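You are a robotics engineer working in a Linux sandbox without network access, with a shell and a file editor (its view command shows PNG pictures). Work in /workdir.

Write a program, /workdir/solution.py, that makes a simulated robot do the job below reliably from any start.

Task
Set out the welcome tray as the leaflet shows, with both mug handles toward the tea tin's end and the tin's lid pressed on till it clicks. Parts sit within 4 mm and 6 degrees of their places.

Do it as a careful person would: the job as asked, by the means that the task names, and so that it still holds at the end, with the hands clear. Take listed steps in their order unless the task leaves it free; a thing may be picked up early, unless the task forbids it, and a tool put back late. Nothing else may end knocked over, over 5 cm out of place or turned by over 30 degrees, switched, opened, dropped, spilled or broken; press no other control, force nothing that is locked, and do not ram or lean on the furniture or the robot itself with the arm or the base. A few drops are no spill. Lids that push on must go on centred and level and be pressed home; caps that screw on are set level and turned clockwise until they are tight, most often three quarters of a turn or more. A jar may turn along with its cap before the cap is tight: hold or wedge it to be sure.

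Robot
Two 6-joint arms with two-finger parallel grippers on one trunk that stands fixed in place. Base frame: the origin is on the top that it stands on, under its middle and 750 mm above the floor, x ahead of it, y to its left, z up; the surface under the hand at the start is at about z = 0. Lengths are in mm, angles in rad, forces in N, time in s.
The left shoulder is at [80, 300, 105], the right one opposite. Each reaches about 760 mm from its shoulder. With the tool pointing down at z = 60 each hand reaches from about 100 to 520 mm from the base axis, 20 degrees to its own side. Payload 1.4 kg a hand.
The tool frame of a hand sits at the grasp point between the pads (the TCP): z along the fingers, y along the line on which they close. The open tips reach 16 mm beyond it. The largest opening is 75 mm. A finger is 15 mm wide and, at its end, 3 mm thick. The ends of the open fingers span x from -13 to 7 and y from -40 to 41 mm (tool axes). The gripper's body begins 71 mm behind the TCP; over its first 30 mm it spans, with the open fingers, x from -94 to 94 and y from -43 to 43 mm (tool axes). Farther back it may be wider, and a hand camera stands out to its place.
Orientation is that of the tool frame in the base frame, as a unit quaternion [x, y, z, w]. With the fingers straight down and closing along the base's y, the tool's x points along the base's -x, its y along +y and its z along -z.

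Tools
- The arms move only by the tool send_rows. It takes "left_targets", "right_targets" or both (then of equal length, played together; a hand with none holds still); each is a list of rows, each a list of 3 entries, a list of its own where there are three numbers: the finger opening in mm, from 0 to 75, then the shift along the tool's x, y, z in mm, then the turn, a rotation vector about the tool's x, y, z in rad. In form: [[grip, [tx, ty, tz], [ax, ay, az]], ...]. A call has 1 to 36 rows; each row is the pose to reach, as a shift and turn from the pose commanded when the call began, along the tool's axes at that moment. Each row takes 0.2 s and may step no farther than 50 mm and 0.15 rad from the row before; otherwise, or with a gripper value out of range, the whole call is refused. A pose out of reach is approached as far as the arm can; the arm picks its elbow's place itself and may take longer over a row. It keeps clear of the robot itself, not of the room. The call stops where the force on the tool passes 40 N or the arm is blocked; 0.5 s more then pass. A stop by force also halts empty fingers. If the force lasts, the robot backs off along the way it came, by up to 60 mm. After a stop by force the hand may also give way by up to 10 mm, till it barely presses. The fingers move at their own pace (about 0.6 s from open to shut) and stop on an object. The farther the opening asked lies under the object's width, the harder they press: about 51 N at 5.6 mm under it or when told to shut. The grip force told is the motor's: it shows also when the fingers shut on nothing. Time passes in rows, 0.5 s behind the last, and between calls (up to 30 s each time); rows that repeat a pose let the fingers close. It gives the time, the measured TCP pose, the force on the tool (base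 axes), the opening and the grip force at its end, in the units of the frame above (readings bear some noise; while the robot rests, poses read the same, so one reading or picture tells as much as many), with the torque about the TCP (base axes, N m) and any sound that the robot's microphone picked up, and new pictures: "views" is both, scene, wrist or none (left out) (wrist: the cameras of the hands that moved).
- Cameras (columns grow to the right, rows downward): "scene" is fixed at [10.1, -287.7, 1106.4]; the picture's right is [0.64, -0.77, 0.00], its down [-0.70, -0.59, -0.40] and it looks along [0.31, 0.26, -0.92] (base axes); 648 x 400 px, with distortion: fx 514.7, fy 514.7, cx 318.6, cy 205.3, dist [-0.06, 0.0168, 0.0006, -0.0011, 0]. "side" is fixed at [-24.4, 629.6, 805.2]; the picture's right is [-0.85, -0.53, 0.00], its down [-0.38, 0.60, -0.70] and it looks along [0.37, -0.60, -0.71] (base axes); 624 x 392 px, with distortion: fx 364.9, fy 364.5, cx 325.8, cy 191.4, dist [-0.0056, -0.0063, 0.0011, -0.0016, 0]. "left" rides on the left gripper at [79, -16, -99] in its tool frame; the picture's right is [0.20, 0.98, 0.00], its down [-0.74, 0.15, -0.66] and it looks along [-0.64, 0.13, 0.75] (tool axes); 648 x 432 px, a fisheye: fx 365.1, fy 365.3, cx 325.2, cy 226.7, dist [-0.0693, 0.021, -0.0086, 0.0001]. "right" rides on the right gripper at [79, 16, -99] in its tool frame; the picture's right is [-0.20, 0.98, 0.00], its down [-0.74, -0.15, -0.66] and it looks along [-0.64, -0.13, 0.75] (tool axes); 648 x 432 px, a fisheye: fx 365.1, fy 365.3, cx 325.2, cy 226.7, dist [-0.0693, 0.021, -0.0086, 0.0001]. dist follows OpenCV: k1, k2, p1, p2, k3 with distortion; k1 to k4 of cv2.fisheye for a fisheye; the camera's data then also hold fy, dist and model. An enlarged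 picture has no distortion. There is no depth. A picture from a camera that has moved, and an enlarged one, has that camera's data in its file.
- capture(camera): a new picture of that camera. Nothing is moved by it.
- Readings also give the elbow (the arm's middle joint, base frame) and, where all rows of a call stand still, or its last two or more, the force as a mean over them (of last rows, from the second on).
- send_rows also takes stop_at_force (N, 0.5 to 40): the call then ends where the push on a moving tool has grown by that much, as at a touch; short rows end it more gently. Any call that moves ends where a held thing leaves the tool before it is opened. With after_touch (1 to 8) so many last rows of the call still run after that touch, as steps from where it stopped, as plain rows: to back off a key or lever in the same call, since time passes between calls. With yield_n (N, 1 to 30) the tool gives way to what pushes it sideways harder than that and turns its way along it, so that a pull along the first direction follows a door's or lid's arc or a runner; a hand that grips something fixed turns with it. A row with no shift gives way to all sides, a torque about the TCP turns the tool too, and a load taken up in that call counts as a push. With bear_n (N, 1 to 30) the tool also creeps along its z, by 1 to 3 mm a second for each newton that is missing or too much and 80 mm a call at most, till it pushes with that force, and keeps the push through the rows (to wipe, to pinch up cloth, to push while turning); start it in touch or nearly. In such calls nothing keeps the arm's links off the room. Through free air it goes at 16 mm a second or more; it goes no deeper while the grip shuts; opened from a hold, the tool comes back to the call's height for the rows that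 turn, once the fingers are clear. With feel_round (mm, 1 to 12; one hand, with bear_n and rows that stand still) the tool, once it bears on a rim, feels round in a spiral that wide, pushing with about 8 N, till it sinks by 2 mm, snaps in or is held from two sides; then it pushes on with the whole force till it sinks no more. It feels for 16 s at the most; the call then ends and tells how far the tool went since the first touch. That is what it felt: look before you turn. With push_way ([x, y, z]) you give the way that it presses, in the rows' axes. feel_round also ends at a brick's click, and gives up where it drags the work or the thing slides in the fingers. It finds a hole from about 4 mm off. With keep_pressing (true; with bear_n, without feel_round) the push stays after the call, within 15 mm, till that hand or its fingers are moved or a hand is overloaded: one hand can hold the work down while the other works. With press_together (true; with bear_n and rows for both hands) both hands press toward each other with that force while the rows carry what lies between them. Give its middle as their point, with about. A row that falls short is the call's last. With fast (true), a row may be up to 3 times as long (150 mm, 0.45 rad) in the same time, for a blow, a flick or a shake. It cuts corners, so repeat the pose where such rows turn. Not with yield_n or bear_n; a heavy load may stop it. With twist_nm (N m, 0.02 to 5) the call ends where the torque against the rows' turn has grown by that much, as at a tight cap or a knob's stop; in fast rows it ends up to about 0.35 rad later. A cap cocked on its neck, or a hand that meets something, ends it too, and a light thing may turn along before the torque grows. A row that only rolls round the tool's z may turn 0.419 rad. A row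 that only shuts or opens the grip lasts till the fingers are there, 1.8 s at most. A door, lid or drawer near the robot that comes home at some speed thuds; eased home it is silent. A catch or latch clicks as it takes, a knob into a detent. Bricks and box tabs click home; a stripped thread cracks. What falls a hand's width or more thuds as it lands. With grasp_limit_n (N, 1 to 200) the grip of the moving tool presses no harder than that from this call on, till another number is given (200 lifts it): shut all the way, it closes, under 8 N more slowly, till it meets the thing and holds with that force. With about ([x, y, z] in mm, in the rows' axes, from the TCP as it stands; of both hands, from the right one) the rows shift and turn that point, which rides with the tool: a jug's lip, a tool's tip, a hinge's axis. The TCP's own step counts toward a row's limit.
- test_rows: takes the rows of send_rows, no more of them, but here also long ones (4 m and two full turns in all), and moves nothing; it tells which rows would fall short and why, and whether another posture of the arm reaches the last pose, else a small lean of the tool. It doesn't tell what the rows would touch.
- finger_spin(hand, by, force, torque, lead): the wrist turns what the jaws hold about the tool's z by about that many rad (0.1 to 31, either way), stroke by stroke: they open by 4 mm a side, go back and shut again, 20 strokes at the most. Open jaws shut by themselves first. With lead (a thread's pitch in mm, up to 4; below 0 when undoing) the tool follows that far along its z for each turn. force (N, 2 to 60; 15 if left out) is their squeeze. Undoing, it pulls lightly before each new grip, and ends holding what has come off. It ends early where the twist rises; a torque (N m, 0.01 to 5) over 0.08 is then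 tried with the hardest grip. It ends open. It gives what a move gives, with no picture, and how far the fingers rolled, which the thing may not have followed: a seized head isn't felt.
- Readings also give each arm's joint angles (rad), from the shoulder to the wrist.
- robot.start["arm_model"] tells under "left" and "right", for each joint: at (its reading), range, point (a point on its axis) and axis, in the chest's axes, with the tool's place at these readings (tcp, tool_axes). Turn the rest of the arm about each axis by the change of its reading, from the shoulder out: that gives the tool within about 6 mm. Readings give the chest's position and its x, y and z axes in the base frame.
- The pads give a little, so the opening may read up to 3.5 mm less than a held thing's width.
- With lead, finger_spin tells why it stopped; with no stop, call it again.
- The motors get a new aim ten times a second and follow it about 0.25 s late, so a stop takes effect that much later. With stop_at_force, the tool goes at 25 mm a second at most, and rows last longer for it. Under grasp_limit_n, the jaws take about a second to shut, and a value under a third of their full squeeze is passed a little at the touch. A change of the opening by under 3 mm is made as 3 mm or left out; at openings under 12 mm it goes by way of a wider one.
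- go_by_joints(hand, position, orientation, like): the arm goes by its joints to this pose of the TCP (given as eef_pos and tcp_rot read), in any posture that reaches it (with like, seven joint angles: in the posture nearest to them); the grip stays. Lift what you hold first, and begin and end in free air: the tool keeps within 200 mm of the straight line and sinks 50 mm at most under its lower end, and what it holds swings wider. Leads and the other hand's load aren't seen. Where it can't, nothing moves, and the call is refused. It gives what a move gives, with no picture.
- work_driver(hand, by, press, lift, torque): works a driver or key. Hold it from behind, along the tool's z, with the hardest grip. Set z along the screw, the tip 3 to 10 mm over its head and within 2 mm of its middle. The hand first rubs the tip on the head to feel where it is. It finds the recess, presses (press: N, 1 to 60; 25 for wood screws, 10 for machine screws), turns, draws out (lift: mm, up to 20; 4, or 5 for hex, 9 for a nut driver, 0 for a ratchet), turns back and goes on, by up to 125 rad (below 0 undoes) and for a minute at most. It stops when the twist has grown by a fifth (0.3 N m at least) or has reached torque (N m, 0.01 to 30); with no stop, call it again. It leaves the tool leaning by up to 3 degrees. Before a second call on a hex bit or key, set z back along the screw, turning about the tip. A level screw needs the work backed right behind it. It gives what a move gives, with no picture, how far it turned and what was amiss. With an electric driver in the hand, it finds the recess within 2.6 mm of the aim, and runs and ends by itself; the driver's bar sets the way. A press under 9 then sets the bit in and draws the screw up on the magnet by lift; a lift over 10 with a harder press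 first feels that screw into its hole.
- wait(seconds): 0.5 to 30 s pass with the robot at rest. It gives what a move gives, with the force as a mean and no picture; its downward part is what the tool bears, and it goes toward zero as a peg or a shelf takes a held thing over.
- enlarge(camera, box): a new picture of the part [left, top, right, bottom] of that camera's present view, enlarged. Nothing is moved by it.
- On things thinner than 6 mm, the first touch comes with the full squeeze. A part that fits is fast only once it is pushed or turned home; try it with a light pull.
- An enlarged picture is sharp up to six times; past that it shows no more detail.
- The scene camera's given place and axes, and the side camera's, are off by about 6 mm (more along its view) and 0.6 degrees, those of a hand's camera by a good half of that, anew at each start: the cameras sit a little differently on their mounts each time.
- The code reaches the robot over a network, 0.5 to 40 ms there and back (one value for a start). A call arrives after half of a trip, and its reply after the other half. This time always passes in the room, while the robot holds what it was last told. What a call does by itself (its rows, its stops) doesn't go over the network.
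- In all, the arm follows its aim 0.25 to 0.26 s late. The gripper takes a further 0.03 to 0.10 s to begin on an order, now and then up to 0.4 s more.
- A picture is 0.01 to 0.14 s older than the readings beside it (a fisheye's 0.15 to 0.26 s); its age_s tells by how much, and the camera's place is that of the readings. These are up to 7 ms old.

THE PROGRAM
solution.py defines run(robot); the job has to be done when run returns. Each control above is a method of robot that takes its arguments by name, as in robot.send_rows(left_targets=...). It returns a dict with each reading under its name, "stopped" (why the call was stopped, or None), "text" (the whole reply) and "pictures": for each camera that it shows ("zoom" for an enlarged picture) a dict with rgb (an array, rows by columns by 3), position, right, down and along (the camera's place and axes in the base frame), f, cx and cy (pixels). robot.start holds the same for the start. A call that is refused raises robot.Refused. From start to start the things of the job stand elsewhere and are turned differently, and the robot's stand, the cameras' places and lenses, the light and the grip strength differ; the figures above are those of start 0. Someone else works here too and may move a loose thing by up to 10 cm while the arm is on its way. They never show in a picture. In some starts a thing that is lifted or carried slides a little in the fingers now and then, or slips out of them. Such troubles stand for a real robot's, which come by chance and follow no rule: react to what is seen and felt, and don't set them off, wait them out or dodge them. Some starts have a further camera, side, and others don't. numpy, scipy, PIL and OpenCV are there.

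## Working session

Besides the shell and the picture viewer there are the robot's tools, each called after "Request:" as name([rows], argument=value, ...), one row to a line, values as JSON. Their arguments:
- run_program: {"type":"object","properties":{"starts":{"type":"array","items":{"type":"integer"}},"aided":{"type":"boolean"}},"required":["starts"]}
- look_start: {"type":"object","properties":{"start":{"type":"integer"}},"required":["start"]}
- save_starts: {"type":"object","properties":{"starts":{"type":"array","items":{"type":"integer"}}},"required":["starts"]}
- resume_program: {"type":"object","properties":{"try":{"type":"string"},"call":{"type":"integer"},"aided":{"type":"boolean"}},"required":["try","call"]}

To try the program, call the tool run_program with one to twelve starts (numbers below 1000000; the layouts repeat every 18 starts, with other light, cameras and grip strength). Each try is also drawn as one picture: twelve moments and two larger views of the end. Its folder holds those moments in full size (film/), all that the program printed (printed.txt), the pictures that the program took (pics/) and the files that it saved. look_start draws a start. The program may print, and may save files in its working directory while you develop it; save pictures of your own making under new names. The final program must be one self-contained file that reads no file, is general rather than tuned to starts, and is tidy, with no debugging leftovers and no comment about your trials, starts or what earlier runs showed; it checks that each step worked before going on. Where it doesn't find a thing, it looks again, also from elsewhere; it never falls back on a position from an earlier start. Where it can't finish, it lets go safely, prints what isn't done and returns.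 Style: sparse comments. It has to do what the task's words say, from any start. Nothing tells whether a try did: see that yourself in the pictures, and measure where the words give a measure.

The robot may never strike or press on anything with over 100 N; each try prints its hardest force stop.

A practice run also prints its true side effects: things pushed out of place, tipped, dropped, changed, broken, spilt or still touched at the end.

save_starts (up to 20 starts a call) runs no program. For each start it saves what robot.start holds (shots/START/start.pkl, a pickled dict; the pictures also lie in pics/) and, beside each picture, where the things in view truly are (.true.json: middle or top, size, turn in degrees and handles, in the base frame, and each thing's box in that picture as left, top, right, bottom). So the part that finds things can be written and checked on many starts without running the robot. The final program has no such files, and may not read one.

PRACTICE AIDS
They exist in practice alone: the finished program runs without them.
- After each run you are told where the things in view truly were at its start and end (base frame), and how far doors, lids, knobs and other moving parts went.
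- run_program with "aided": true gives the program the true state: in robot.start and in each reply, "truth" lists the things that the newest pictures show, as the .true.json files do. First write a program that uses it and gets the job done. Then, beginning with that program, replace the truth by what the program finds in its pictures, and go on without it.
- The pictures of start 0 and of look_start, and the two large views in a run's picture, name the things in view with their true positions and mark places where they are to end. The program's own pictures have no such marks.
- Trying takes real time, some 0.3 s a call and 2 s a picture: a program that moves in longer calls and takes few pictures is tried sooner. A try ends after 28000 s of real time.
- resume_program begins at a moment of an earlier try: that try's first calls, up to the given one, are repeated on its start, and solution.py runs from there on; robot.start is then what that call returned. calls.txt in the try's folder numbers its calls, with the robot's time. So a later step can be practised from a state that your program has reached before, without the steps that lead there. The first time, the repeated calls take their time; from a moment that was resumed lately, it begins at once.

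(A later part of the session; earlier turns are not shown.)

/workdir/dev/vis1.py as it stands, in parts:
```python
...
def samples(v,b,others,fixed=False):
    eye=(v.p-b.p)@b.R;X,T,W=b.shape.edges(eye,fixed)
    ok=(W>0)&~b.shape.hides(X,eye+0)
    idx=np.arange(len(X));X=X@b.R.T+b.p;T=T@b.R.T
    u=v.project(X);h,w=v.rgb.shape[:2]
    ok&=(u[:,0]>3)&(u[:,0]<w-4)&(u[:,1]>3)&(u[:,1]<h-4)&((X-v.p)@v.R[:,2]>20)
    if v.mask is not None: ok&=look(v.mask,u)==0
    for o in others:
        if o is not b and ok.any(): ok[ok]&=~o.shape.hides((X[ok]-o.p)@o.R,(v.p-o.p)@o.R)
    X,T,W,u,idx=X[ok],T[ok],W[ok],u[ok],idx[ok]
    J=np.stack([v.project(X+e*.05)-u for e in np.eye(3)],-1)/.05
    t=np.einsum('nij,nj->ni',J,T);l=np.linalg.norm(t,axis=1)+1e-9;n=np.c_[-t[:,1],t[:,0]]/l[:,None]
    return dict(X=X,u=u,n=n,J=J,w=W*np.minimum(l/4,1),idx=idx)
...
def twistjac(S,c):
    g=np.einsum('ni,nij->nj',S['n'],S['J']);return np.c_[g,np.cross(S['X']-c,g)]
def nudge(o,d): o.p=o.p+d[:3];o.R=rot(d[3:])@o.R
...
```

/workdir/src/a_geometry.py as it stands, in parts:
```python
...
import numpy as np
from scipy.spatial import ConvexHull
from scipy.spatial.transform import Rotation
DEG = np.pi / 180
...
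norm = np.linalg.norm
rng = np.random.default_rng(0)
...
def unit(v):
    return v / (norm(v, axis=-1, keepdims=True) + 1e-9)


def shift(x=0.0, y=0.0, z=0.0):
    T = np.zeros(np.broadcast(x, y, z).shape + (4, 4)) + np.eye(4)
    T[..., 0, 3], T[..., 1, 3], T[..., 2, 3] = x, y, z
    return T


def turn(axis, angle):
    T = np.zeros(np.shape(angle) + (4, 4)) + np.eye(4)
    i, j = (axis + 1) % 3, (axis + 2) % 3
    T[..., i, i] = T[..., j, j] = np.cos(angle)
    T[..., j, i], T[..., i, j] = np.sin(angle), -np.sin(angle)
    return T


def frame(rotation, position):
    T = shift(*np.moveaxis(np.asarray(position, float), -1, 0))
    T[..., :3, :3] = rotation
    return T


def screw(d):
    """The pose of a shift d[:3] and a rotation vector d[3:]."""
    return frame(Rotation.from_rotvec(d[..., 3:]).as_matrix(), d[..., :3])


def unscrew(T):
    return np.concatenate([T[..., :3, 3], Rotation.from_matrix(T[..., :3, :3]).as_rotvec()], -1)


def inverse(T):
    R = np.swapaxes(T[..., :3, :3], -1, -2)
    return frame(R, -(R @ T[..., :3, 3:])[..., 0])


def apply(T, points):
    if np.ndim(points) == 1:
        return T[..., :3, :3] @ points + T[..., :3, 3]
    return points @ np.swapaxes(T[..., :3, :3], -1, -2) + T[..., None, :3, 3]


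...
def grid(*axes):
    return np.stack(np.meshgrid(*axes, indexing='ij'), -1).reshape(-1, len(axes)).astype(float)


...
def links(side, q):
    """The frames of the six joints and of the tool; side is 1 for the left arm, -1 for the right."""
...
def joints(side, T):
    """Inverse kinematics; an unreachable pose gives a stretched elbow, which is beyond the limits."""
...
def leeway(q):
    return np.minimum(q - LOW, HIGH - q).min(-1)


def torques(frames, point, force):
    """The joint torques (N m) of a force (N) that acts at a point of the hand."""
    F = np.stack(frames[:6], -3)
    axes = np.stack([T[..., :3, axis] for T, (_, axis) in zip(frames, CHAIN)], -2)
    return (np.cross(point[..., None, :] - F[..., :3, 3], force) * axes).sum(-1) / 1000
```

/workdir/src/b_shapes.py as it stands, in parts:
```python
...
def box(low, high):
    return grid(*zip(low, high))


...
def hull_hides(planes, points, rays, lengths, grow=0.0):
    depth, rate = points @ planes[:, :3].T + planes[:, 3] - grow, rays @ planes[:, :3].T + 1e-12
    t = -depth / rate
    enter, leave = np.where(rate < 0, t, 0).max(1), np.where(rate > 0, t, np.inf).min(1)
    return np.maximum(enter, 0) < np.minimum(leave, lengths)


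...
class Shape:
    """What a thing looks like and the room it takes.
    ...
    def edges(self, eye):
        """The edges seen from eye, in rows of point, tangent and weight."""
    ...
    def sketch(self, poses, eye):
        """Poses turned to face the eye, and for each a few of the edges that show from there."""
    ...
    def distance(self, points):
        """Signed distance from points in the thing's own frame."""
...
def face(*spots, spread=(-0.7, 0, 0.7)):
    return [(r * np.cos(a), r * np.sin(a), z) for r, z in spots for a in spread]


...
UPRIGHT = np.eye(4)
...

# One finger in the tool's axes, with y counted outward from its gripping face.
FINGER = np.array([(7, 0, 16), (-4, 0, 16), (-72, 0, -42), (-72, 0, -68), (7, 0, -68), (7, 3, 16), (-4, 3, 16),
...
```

View /workdir/v/a.png

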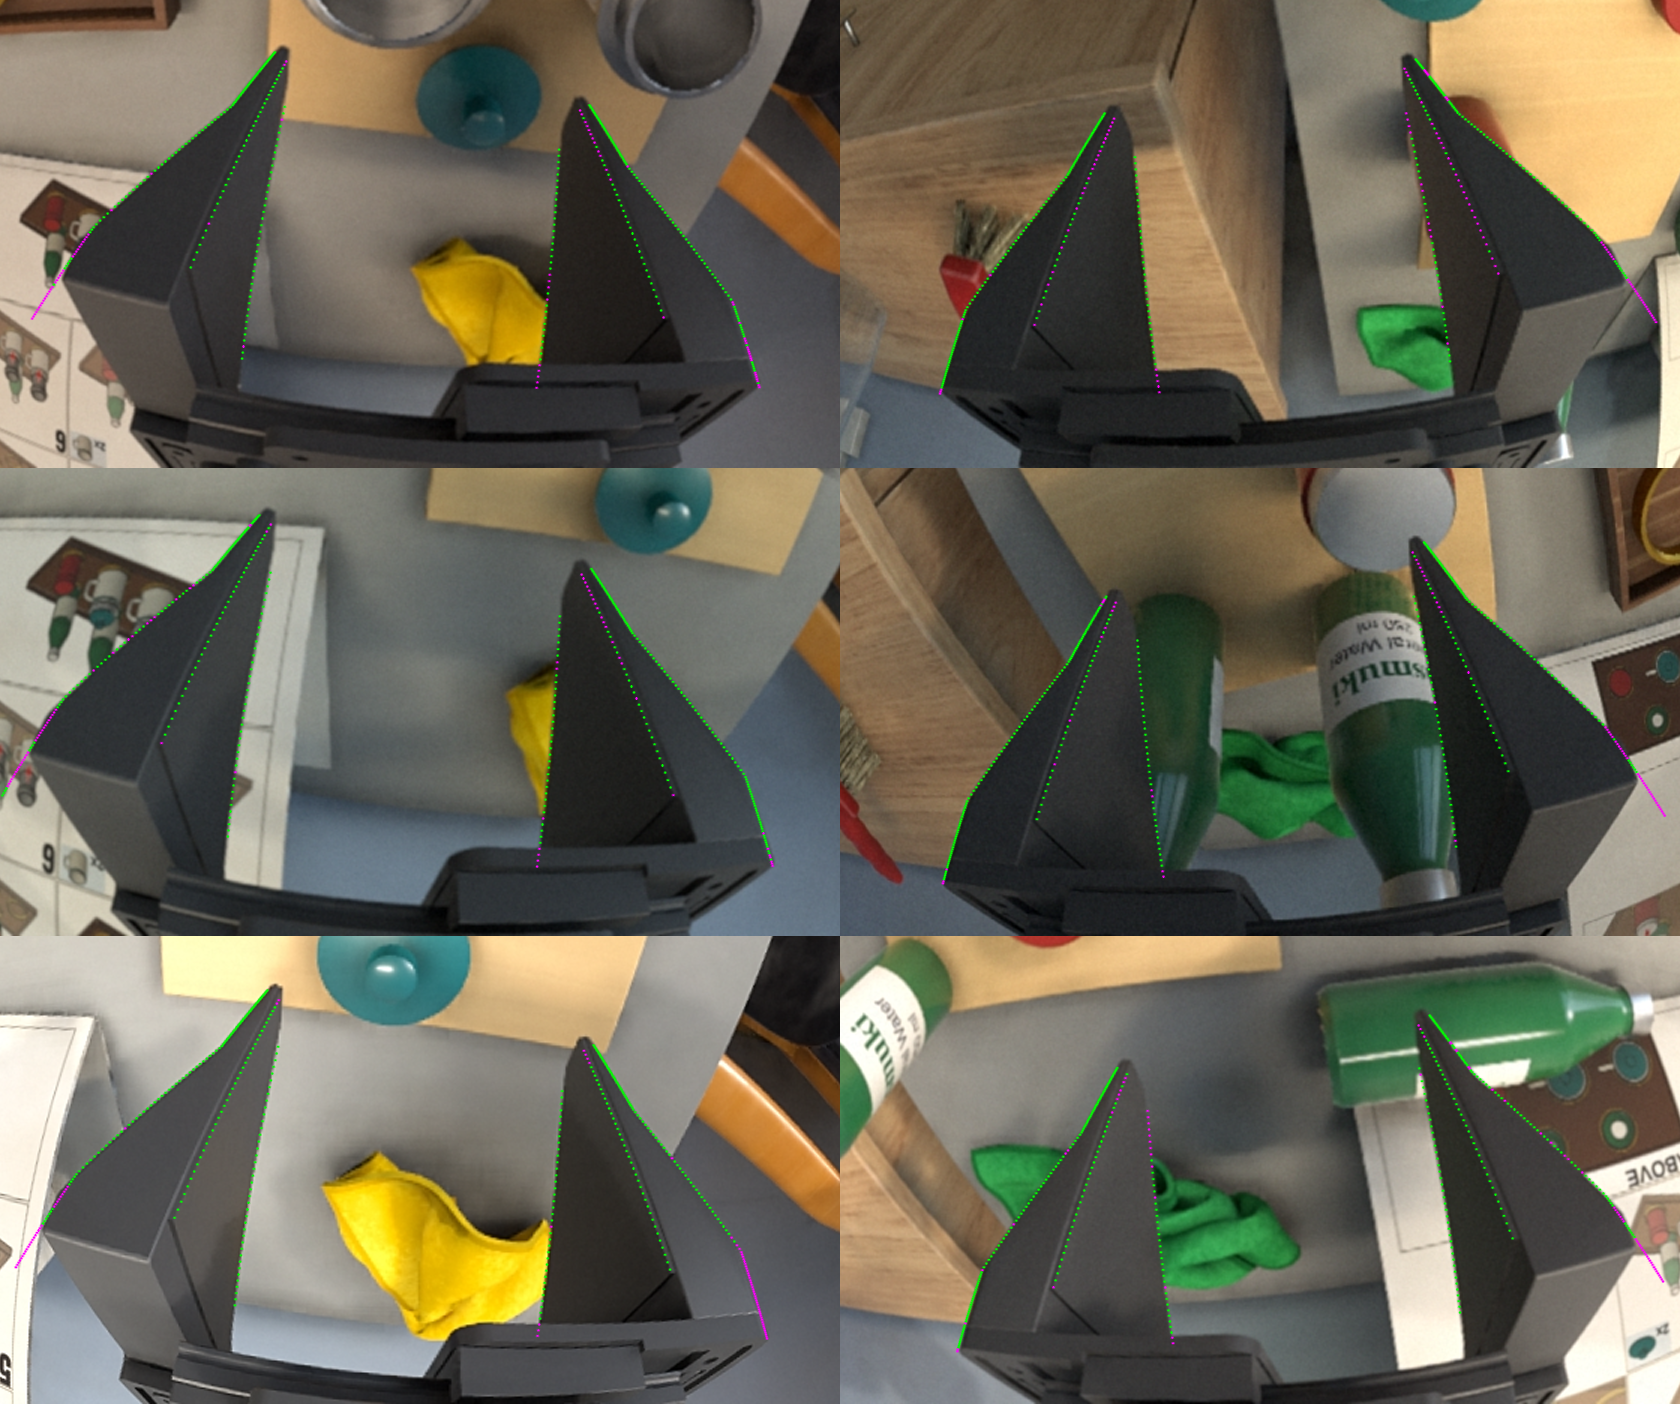

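```bash
cd /workdir && python3 - <<'E'
import re
s=open('src/a_geometry.py').read()
old=s[s.index('def screw(d):'):s.index('def inverse(T):')]
new='''def screw(d):
    """The pose of a shift d[:3] and a rotation vector d[3:]."""
    angle = norm(d[..., 3:], axis=-1)[..., None, None] + 1e-12
    K = np.cross(np.eye(3), d[..., None, 3:]) / angle
    return frame(np.eye(3) + np.sin(angle) * K + (1 - np.cos(angle)) * K @ K, d[..., :3])


def unscrew(T):
    v = Rotation.from_matrix(T[..., :3, :3].reshape(-1, 3, 3)).as_rotvec()
    return np.concatenate([T[..., :3, 3], v.reshape(T.shape[:-2] + (3,))], -1)


'''
open('src/a_geometry.py','w').write(s.replace(old,new))
s=open('src/b_shapes.py').read()
s=s[:s.index('# One finger')]+'''# A finger in the tool's axes, with y counted outward from its gripping face.
KNUCKLE = [(7.7, 0, -13), (-28, 0, -13), (7.7, 7, -13), (-28, 6, -13)]
FINGER = [np.array(KNUCKLE + [(7.6, 0, 16), (-3, 0, 16), (7.6, 2.5, 16), (-3, 2.5, 16)], float),
          np.array(KNUCKLE + [(7, 24, -50), (7, 24, -68), (7, 3, -68), (-72, 3, -54), (-72, 3, -68),
                              (-72, 16, -54), (-72, 16, -68)], float)]
FINGER_HULLS = [ConvexHull(h).equations for h in FINGER]
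FINGER_SKIN = np.unique(np.round([a + (b - a) * t for h in FINGER for a, b in itertools.combinations(h, 2)
                                  if a[0] == b[0] or (a[0] < 0) == (b[0] < 0) or a[2] == b[2]
                                  for t in np.linspace(0, 1, 2 + int(norm(b - a) / 22))]), axis=0)
FINGER_SKIN = FINGER_SKIN[np.unique(FINGER_SKIN // [12, 5, 12], axis=0, return_index=True)[1]]
PALM = ConvexHull(box((-90, -52, -100), (14, 52, -66))).equations
PALM_BALLS = np.c_[grid((-76, -52, -28, -3), (-42, -14, 14, 42), [-86]), np.full(16, 18)]
OPEN_JAWS = Shape(lines=[(np.multiply(a, [1, s, 1]), np.multiply(b, [1, s, 1]), w) for s in (-1, 1) for a, b, w in (
    ((-6.9, 36.8, 10), (-48, 39.5, -34.6), 1), ((7.6, 40.4, 11), (7.8, 44.5, -13), 1),
    ((7.8, 44.5, -13), (6.9, 60.85, -49.9), 1), ((7.6, 36.7, 8), (7.2, 40.8, -55), .5))])


'''
open('src/b_shapes.py','w').write(s)
E
cat > src/c_sight.py <<'E'
# ---------------------------------------------------------------- estimation

class Filter:
    """An iterated Kalman filter. Functions of the state take a batch of states."""

    def __init__(self):
        self.x, self.P = np.zeros(0), np.zeros((0, 0))

    def add(self, sigmas):
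        span = slice(len(self.x), len(self.x) + len(sigmas))
        self.x, self.P = np.pad(self.x, (0, len(sigmas))), np.pad(self.P, (0, len(sigmas)))
        self.loosen(span, sigmas)
        return span

    def loosen(self, span, sigmas, keep=1.0):
        self.x[span] *= keep
        self.P[span] *= keep
        self.P[:, span] *= keep
        self.P[span, span] += np.diag(np.square(sigmas))

    def linearise(self, f, x):
        values = f(np.vstack([x, x + 1e-4 * np.eye(len(x))]))
        return values[0], (values[1:] - values[0]).T / 1e-4

    def update(self, f, noise):
        """Takes in that f(state) is zero but for noise of this covariance."""
        x = self.x
        for _ in range(2):
            value, J = self.linearise(f, x)
            gain = np.linalg.solve(J @ self.P @ J.T + noise, J @ self.P).T
            x = self.x + gain @ (J @ (x - self.x) - value)
        P = self.P - gain @ J @ self.P
        self.x, self.P = x, (P + P.T) / 2


def doubt(mm, degrees):
    return np.r_[np.ones(3) * mm, np.ones(3) * degrees * DEG]


class Thing:
    """Anything with an estimated pose. It rides on its parent: a hand, or the thing it sits in."""

    def __init__(self, kalman, kind, shape=None):
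        self.kalman, self.kind, self.shape = kalman, kind, shape
        self.span, self.anchor, self.parent, self.known = kalman.add(np.zeros(6)), np.eye(4), None, False

    def pose(self, x=None):
        x = self.kalman.x if x is None else x
        T = self.anchor @ screw(x[..., self.span])
        return T if self.parent is None else self.parent.pose(x) @ T

    def put(self, pose, sigmas, parent=None):
        self.parent, self.known = parent, True
        self.anchor = pose if parent is None else inverse(parent.pose()) @ pose
        self.loosen(sigmas, 0)

    def loosen(self, sigmas, keep=1.0):
        spin = not (self.shape and self.shape.symmetric)
        self.kalman.loosen(self.span, sigmas * [1, 1, 1, 1, 1, spin], keep)

    def middle(self):
        return apply(self.pose(), self.shape.middle)

    def rides_on(self, other):
        return self is other or (isinstance(self.parent, Thing) and self.parent.rides_on(other)) \
            or self.parent is other


# ---------------------------------------------------------------- pictures

COLOURS = {'red': (0, 17, .36, 1), 'wood': (18, 22, .2, 1), 'pine': (35, 16, .2, .7), 'green': (135, 36, .25, 1),
           'teal': (182, 20, .36, 1), 'grey': (0, 999, -1, .27)}     # hue, its leeway, least and most saturation


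def picture_pose(picture):
    u, _, v = np.linalg.svd(np.column_stack([picture['right'], picture['down'], picture['along']]))
    return frame(u @ v, picture['position'])


def lookup(image, pixels):
    flat = pixels.reshape(-1, 2).astype(np.float32)
    padded = np.pad(flat, ((0, -len(flat) % 1024), (0, 0))).reshape(-1, 1024, 2)
    values = cv2.remap(image, padded, None, cv2.INTER_LINEAR).reshape(padded.size // 2, -1)
    return values[:len(flat)].reshape(pixels.shape[:-1] + image.shape[2:])


class Lens:
    def __init__(self, picture):
        self.f = np.array([picture['f'], picture.get('fy', picture['f'])], float)
        self.c = np.array([picture['cx'], picture['cy']], float)
        self.fisheye = picture.get('model') == 'fisheye'
        self.k = np.array(picture.get('dist', np.zeros(5)), float)
        self.size = np.array(picture['rgb'].shape[1::-1])

    def project(self, points):
        x, y, z, k = points[..., 0], points[..., 1], points[..., 2], self.k
        if self.fisheye:
            r = np.hypot(x, y) + 1e-9
            t = np.arctan2(r, z)
            s = np.minimum(t * t, 1.6)
            g = t * (1 + s * (k[0] + s * (k[1] + s * (k[2] + s * k[3])))) / r
            u, v = x * g, y * g
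        else:
            x, y = x / np.maximum(z, 1e-3), y / np.maximum(z, 1e-3)
            s = np.minimum(x * x + y * y, 2)
            g = 1 + s * (k[0] + s * (k[1] + s * k[4]))
            u, v = x * g + 2 * k[2] * x * y + k[3] * (s + 2 * x * x), y * g + k[2] * (s + 2 * y * y) + 2 * k[3] * x * y
        return np.stack([u, v], -1) * self.f + self.c

    def rays(self, pixels):
        K = np.array([[self.f[0], 0, self.c[0]], [0, self.f[1], self.c[1]], [0, 0, 1]])
        undistort = cv2.fisheye.undistortPoints if self.fisheye else cv2.undistortPoints
        return unit(np.c_[undistort(pixels[:, None].astype(float), K, self.k)[:, 0], np.ones(len(pixels))])

    def shows(self, pixels, border=4):
        return ((pixels > border) & (pixels < self.size - 1 - border)).all(-1)


class View(Lens):
    """A picture, with the camera that took it and the postures of the arms at that time."""

    def __init__(self, picture, camera, postures):
        super().__init__(picture)
        self.camera, self.postures, self.frozen = camera, postures, None
        self.rgb = picture['rgb'].astype(np.float32) / 255
        lab = cv2.GaussianBlur(cv2.cvtColor(self.rgb, cv2.COLOR_RGB2Lab), (0, 0), 0.7)
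        self.gx, self.gy = cv2.Scharr(lab, -1, 1, 0) / 32, cv2.Scharr(lab, -1, 0, 1) / 32
        self.maps = {}

    def pose(self, x=None):
        return self.camera.pose(x) if self.frozen is None else self.frozen

    def grain(self, blur):
        """The direction of the edges as cosine and sine of its double angle, blurred by so many pixels."""
        level = int(round(2 * np.log2(max(blur, 0.7))))
        if level not in self.maps:
            xx, yy, xy = (self.gx ** 2).sum(-1), (self.gy ** 2).sum(-1), (self.gx * self.gy).sum(-1)
            field = np.dstack([xx - yy, 2 * xy]) / (xx + yy + 4)[..., None]
            self.maps[level] = cv2.GaussianBlur(field, (0, 0), 2 ** (level / 2))
        return self.maps[level]

    def colour(self, name):
        if name not in self.maps:
            hue, leeway_, least, most = COLOURS[name]
            h, s, _ = cv2.split(cv2.cvtColor(cv2.GaussianBlur(self.rgb, (0, 0), 1), cv2.COLOR_RGB2HSV))
            inside = np.minimum((leeway_ - np.abs((h - hue + 180) % 360 - 180)) / 8,
                                np.minimum(s - least, most + 0.05 - s) / 0.1)
            self.maps[name] = np.clip(inside + 0.5, 0, 1).astype(np.float32)
        return self.maps[name]

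    def robot_hides(self, points):
        eye = self.pose()[:3, 3]
        return np.any([arm.hides(points, eye, *posture) for arm, posture in self.postures.items()], 0)

    def free(self, pixels):
        """Which pixels are in the picture and not covered by the robot."""
        if 'free' not in self.maps:
            cells = np.ceil(self.size / 6).astype(int)
            far = apply(self.pose(), 3000 * self.rays(6 * grid(range(cells[0]), range(cells[1])) + 2.5))
            self.maps['free'] = (~self.robot_hides(far)).reshape(cells).T.astype(np.float32)
        return lookup(self.maps['free'], (pixels - 2.5) / 6) > 0.7


def alignment(grain, tangents):
    x, y = tangents[..., 0], tangents[..., 1]
    return -(grain[..., 0] * (x * x - y * y) + grain[..., 1] * 2 * x * y) / (x * x + y * y + 1e-9)


class Sight:
    """The visible edges of one thing in one view. Its errors are a screw in the thing's own frame."""

    def __init__(self, view, thing, others):
        self.view, self.thing, self.camera = view, thing, view.pose()
        self.others = [(o.shape, inverse(o.pose())) for o in others if o is not thing]
        self.expected = inverse(self.camera) @ thing.pose()
        self.sample(np.zeros(6))

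    def sample(self, error):
        T = self.expected @ screw(error)
        rows = self.thing.shape.edges(inverse(T)[:3, 3])
        rows = rows[self.view.shows(self.view.project(apply(T, rows[:, :3])))]
        if len(rows) and self.thing.shape is not OPEN_JAWS:
            points, eye = apply(self.camera @ T, rows[:, :3]), self.camera[:3, 3]
            hidden = self.view.robot_hides(points)
            for shape, back in self.others:
                local, source = apply(back, points), apply(back, eye)
                if norm(np.cross(shape.middle - local, unit(source - local)), axis=1).min() < shape.reach:
                    hidden |= shape.hides(local, source)
            rows = rows[~hidden]
        self.rows = rows
        self.lay(error)

    def lay(self, error):
        T, points = self.expected @ screw(error), self.rows[:, :3]
        pixels = self.view.project(apply(T, points + 0.05 * np.eye(4, 3, -1)[:, None]))
        slopes = (pixels[1:] - pixels[0]).transpose(1, 2, 0) / 0.05
        self.pixels, self.tangents = pixels[0], np.einsum('nij,nj->ni', slopes, self.rows[:, 3:6])
        self.normals = unit(self.tangents[:, ::-1] * [-1, 1])
        self.weights = self.rows[:, 6] * np.minimum(norm(self.tangents, axis=1) / 4, 1)
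        self.motion = np.concatenate([slopes, np.cross(points[:, None], slopes)], 2)
        self.across = np.einsum('ni,nij->nj', self.normals, self.motion)

    def match(self, sigma):
        """For each edge point the offset to the nearest like edge in the picture, and how good that is."""
        d = np.arange(-np.ceil(2.5 * sigma) - 1, np.ceil(2.5 * sigma) + 1.1, 0.5)
        pixels = self.pixels[:, None] + self.normals[:, None] * d[:, None]
        gx, gy, (nx, ny) = lookup(self.view.gx, pixels), lookup(self.view.gy, pixels), self.normals.T[..., None, None]
        a, b = ((gx * nx + gy * ny) ** 2).sum(-1), ((gx * ny - gy * nx) ** 2).sum(-1)
        g = np.sqrt(a)
        good = np.clip((a - 4 * b) / (a + b + 1), 0, 1) * np.sqrt(np.minimum(g / 4, 1))
        good *= np.exp(-0.5 * (d / sigma) ** 2)
        good[:, 1:-1] *= (g[:, 1:-1] >= g[:, :-2]) & (g[:, 1:-1] > g[:, 2:])
        i, j = np.arange(len(g)), good[:, 1:-1].argmax(1) + 1
        bow = np.minimum(g[i, j - 1] - 2 * g[i, j] + g[i, j + 1], -1e-6)
        return d[j] + np.clip(0.25 * (g[i, j - 1] - g[i, j + 1]) / bow, -0.5, 0.5), good[i, j]

    def gap(self, x):
        return unscrew(inverse(self.expected) @ inverse(self.view.pose(x)) @ self.thing.pose(x))

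    def noise(self):
        """What the shape's own inexactness leaves open, most along the line of sight."""
        sight = inverse(self.expected)[:3, 3] - self.thing.shape.middle
        noise = np.diag(np.square(doubt(0.25, 15 / self.thing.shape.reach)))
        noise[:3, :3] += np.outer(sight, sight) * (0.3 / self.thing.shape.reach) ** 2
        return noise if self.view.frozen is None else noise + np.diag(np.square(doubt(1.2, 0.3)))


class Fit:
    """Fits a thing to its edges in some views, within what the filter thinks possible."""

    def __init__(self, thing, views, others):
        self.kalman, self.quality, self.support = thing.kalman, 0.0, 0.0
        self.sights = [s for s in (Sight(v, thing, others) for v in views) if s.weights.sum() > 12]
        if not self.sights:
            return
        self.spans = [slice(6 * k, 6 * k + 6) for k in range(len(self.sights))]
        J = self.kalman.linearise(self.gaps, self.kalman.x)[1]
        self.noise = block_diag(*[s.noise() for s in self.sights])
        self.prior = J @ self.kalman.P @ J.T + self.noise
        self.stiffness = np.linalg.inv(self.prior)
        _, self.quality, self.support, self.error, self.H, self.g = max(
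            (self.refine(e) for e in self.guesses()), key=lambda result: result[0])

    def gaps(self, x):
        return np.concatenate([s.gap(x) for s in self.sights], -1)

    def guesses(self):
        """A random search from coarse to fine where the thing may be more than a few pixels off."""
        metric = block_diag(*[s.across.T @ s.across / len(s.across) for s in self.sights]) / len(self.sights)
        spread = np.sqrt(np.trace(metric @ self.prior))
        best = np.zeros((1, len(metric)))
        if spread < 2.5:
            return best
        picks = [rng.choice(len(s.weights), 40 + 160 // len(self.sights), p=s.weights / s.weights.sum())
                 for s in self.sights]
        blur, cover, count = max(spread / 6, 2), self.prior * 1.5, 2500
        while blur > 0.9:
            errors = best[rng.integers(len(best), size=count)]
            errors = np.vstack([best, errors + rng.normal(size=errors.shape) @ np.linalg.cholesky(cover).T])
            score = -0.002 / blur * ((errors @ self.stiffness) * errors).sum(1)
            for s, span, k in zip(self.sights, self.spans, picks):
                pixels = s.pixels[k] + (errors[:, span] @ s.motion[k].reshape(-1, 6).T).reshape(len(errors), -1, 2)
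                score += alignment(lookup(s.view.grain(blur), pixels), s.tangents[k]).mean(1) / len(self.sights)
            best = errors[np.argsort(-score)[:30]]
            cover, count = np.linalg.inv(self.stiffness * 4 + metric * 4 / blur ** 2), 900
            blur *= 0.65
        chosen = [best[0]]
        for e in [np.zeros(len(metric)), *best]:
            if len(chosen) < 3 and all((e - c) @ metric @ (e - c) > 4 for c in chosen):
                chosen.append(e)
        return chosen

    def refine(self, error):
        for step, sigma in enumerate((2.5, 2, 1.5, 1.2, 1, 1)):
            H, g, found, total = np.zeros_like(self.prior), np.zeros(len(error)), 0, 0
            for s, span in zip(self.sights, self.spans):
                s.sample(error[span]) if step in (0, 3) and error.any() else s.lay(error[span])
                if len(s.rows):
                    offset, good = s.match(sigma)
                    w = s.weights * good / (0.5 + 0.5 * sigma ** 2)
                    H[span, span] = s.across.T @ (s.across * w[:, None])
                    g[span] = s.across.T @ (w * offset) + H[span, span] @ error[span]
                    found, total = found + s.weights @ good, total + s.weights.sum()
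            error = np.linalg.solve(H + self.stiffness, g)
        quality = found / (total + 5)
        return quality - 0.002 * error @ self.stiffness @ error / len(self.sights), quality, total, error, H, g

    def commit(self):
        strengths, axes = np.linalg.eigh(self.H)
        keep = strengths > 1e-4
        L = np.sqrt(strengths[keep])[:, None] * axes[:, keep].T
        seen = axes[:, keep].T @ self.g / np.sqrt(strengths[keep])
        self.kalman.update(lambda x: self.gaps(x) @ L.T - seen, np.eye(len(L)) + L @ self.noise @ L.T)


def rate(shape, poses, views, blur=None):
    """How well each pose fits the colours, or with a blur (mm) the edges, over all views that show it."""
    total, count = np.zeros(len(poses)), np.full(len(poses), 0.3)
    for view in views:
        camera = view.pose()
        middles = apply(inverse(camera) @ poses, shape.middle)
        inside = np.nonzero(view.shows(view.project(middles), -60))[0]
        if not len(inside):
            continue
        facing, kinds = shape.sketch(poses[inside], camera[:3, 3])
        T = inverse(camera) @ facing
        if blur is None:
            pixels = [view.project(apply(T, points)) for _, points in shape.paint]
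            values = np.hstack([lookup(view.colour(name), p) for (name, _), p in zip(shape.paint, pixels)])
            pixels = np.hstack(pixels)
        else:
            rows = shape.sketches[kinds]
            pixels = view.project(apply(T, rows[..., :3]))
            tangents = view.project(apply(T, rows[..., :3] + unit(rows[..., 3:]))) - pixels
            width = blur * view.f[0] / np.median(norm(middles[inside], axis=1))
            values = alignment(lookup(view.grain(width), pixels), tangents) * np.sqrt(max(width, 1))
        free = view.free(pixels)
        total[inside] += (values * free).mean(1)
        count[inside] += free.mean(1)
    return total / count


def search(shape, views, area, rests, taken=()):
    """Likely poses of a shape whose middle is within area (x and y from, x and y to), the best first."""
    step = 6 if shape.round else 14
    centred, found = shift(*-shape.middle), []
    spots = grid(np.arange(area[0], area[2], step), np.arange(area[1], area[3], step))
    for rest in rests:
        yaws = np.zeros(1) if shape.round and rest is UPRIGHT else np.arange(0, 360, 12 if shape.round else 6) * DEG
        base = turn(Z, yaws) @ frame(rest[:3, :3], [0, 0, apply(rest, shape.middle)[2]]) @ centred
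        sparse = spots if len(yaws) == 1 else spots[rng.random(len(spots)) < 0.5]
        at = shift(*sparse.T, 6 if shape.round else 0)
        at = at[rate(shape, at @ base[0], views) > 0.1]
        poses = (at[:, None] @ base).reshape(-1, 4, 4)
        for other in taken:
            poses = poses[other.shape.distance(apply(inverse(other.pose()) @ poses, shape.middle)) > 8]
        paint = rate(shape, poses, views)
        order = np.argsort(-paint)[:8000]
        order = order[paint[order] > 0.3]
        if not len(order):
            continue
        poses = poses[order]
        poses = distinct(shape, poses[np.argsort(-paint[order] * rate(shape, poses, views, step * 0.45))[:1500]], 10)
        wobble = np.array([1, 1, 0.8, 2 / shape.reach, 2 / shape.reach, 0]) if shape.round else \
            np.array([1, 1, 0, 0, 0, 1 / shape.reach])
        for blur in step * np.array([0.45, 0.33, 0.25, 0.17]):
            d = rng.normal(size=(len(poses), 100, 6)) * wobble * blur * (np.arange(100) > 0)[:, None]
            middles = shift(*apply(poses, shape.middle).T)[:, None]
            tries = (middles @ screw(d) @ inverse(middles) @ poses[:, None]).reshape(-1, 4, 4)
            score = (rate(shape, tries, views) * rate(shape, tries, views, blur)).reshape(len(poses), -1)
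            poses = tries.reshape(len(poses), -1, 4, 4)[np.arange(len(poses)), score.argmax(1)]
        found += zip(score.max(1), poses)
    return distinct(shape, np.array([T for _, T in sorted(found, key=lambda f: -f[0])]).reshape(-1, 4, 4), 8, 10)


def distinct(shape, poses, count, apart=16):
    marks = apply(poses, shape.middle + np.diag(shape.size / 2)[2:] if shape.round else shape.middle + np.diag(shape.size / 4))
    marks = np.concatenate([marks, apply(poses, shape.middle)[:, None]], 1)
    chosen, left = [], np.ones(len(poses), bool)
    while left.any() and len(chosen) < count:
        chosen.append(left.argmax())
        left &= norm(marks - marks[chosen[-1]], axis=-1).max(1) > apart
    return poses[chosen]


E
sed -i 's/^from scipy.spatial import ConvexHull/from scipy.linalg import block_diag\nfrom scipy.spatial import ConvexHull/' src/a_geometry.py
cat > src/d_arm.py <<'E'
# ---------------------------------------------------------------- the arms

STIFFNESS = np.array([80, 80, 80, 10, 10, 10.0])                   # N m per rad
FRICTION = np.array([2, 4, 4, 2.5, 3, 3.5]) / 1000                  # rad by which a joint stops short
SLACK = doubt(0.8, 0.2)
GRAVITY = np.array([0, 0, -1.0])


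class Arm:
    """An arm whose true pose follows from its readings, joint offsets, sag, stand and a drifting slack."""

    def __init__(self, name, kalman, start):
        self.name, self.side, self.kalman = name, 1 if name == 'left' else -1, kalman
        self.offsets = kalman.add(np.array([1, 1, 1, 2.5, 2, 2]) * DEG)
        self.give = kalman.add(np.array([0, 0.1, 0.15, 0.6, 0.6, 0.3]) * DEG)
        self.stand, self.slack = kalman.add([6, 6, 4]), kalman.add(SLACK)
        self.held, self.weight, self.views = None, 0.0, []
        self.read(start)
        self.aim, self.grip = self.q.copy(), self.width
        self.lead, self.way = np.zeros(6), np.zeros(6)
        self.lens, self.camera, self.jaws = Lens(start['pictures'][name]), Thing(kalman, name), Thing(kalman, 'jaws', OPEN_JAWS)
        mount = inverse(links(self.side, self.q)[-1]) @ picture_pose(start['pictures'][name])
        self.camera.put(self.pose() @ mount, doubt(3.5, 0.3), self)
        self.jaws.put(self.pose(), doubt(0, 0), self)
        stick = np.linspace([-5, mount[1, 3], -108], mount[:3, 3] + [3, 0, -4], 6)
        self.balls = np.vstack([np.c_[stick, [9, 9, 9, 9, 9, 19]], [(-44, 0, -120, 34), (-44, 0, -166, 42)]])

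    def read(self, reply):
        rotation = Rotation.from_quat(reply[self.name + '_tcp_rot']).as_matrix()
        self.q = joints(self.side, frame(rotation, reply[self.name + '_eef_pos']))
        self.width = reply[self.name + '_width']

    def frames(self, q, x=None):
        x = self.kalman.x if x is None else x
        F = links(self.side, q)
        sag = torques(F, apply(F[6], np.array([-44, 0, -110.0])), 7 * GRAVITY) \
            + torques(F, F[6][..., :3, 3], self.weight * GRAVITY) \
            + torques(F, F[3][..., :3, 3], 11 * GRAVITY)
        stand = shift(*np.moveaxis(x[..., self.stand], -1, 0))
        F = [stand @ T for T in links(self.side, q + x[..., self.offsets] + x[..., self.give] * sag)]
        return F[:6] + [F[6] @ screw(x[..., self.slack])]

    def pose(self, x=None):
        return self.frames(self.q, x)[6]

    def solve(self, T):
        """The joint readings at which the tool truly is at T."""
        q = target = joints(self.side, T)
        for _ in range(2):
            q = q + target - joints(self.side, self.frames(q)[6])
        return np.where(leeway(target)[..., None] > -0.1, q, target)

    def spheres(self, F):
        """Centres and radii of balls that cover the arm up to the palm."""
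        bones = [(F[1], [(0, 0, z, 45) for z in (0, 65, 130, 195, 264)]),
                 (F[2], [(-60, 0, z, 40) for z in (20, 75, 130, 185, 245)]), (F[3], [(0, 0, 40, 40)]), (F[6], self.balls)]
        bones = [(T, np.array(rows, float)) for T, rows in bones]
        return np.concatenate([apply(T, b[:, :3]) for T, b in bones], -2), np.concatenate([b[:, 3] for _, b in bones])

    def bulk(self, q, opening):
        """Balls and points that cover the whole arm and its fingers."""
        F = self.frames(q)
        centres, radii = self.spheres(F)
        finger = FINGER_SKIN + [0, opening / 2, 0]
        hand = np.vstack([PALM_BALLS[:, :3], finger, finger * [1, -1, 1]])
        return np.concatenate([centres, apply(F[6], hand)], -2), np.r_[radii, PALM_BALLS[:, 3], np.zeros(2 * len(finger))]

    def hides(self, points, eye, q, opening):
        F = self.frames(q)
        lengths = norm(eye - points, axis=1)
        rays = (eye - points) / lengths[:, None]
        centres, radii = self.spheres(F)
        outside = norm(centres - eye, axis=1) > radii + 15
        to = centres[outside] - points[:, None]
        along = np.clip((to * rays[:, None]).sum(-1), 0, lengths[:, None])
        hidden = (norm(to - along[..., None] * rays[:, None], axis=-1) < radii[outside]).any(1)
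        points, rays = apply(inverse(F[6]), points), rays @ F[6][:3, :3]
        hidden |= hull_hides(PALM, points, rays, lengths, 2)
        for flip, planes in itertools.product(([1, 1, 1], [1, -1, 1]), FINGER_HULLS):
            hidden |= hull_hides(planes, points * flip - [0, opening / 2, 0], rays * flip, lengths, 1.5)
        return hidden

    def moved(self, by):
        """Pictures taken so far keep their place, and the slack is partly new."""
        keep = np.exp(-by / 0.4)
        self.kalman.loosen(self.slack, SLACK * np.sqrt(1.06 - keep ** 2), keep)

    def freeze(self):
        for view in self.views:
            view.frozen = view.pose()
        self.views = []

    def rows(self, path, forces):
        """Rows that take the readings along path, against friction, while the tool exerts these forces."""
        rows, back, last = [], inverse(links(self.side, self.aim)[6]), self.target
        for q, force in zip(path, forces):
            self.way = np.clip(self.way + (q - last) / 0.0015, -1, 1)
            F = links(self.side, q)
            self.aim = q + self.lead + FRICTION * self.way + torques(F, F[6][:3, 3], force) / STIFFNESS
            d = unscrew(back @ links(self.side, self.aim)[6])
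            rows.append([float(self.grip), d[:3].tolist(), d[3:].tolist()])
            last = q
        self.target = last
        return rows


E
```

```text
(no output)
```

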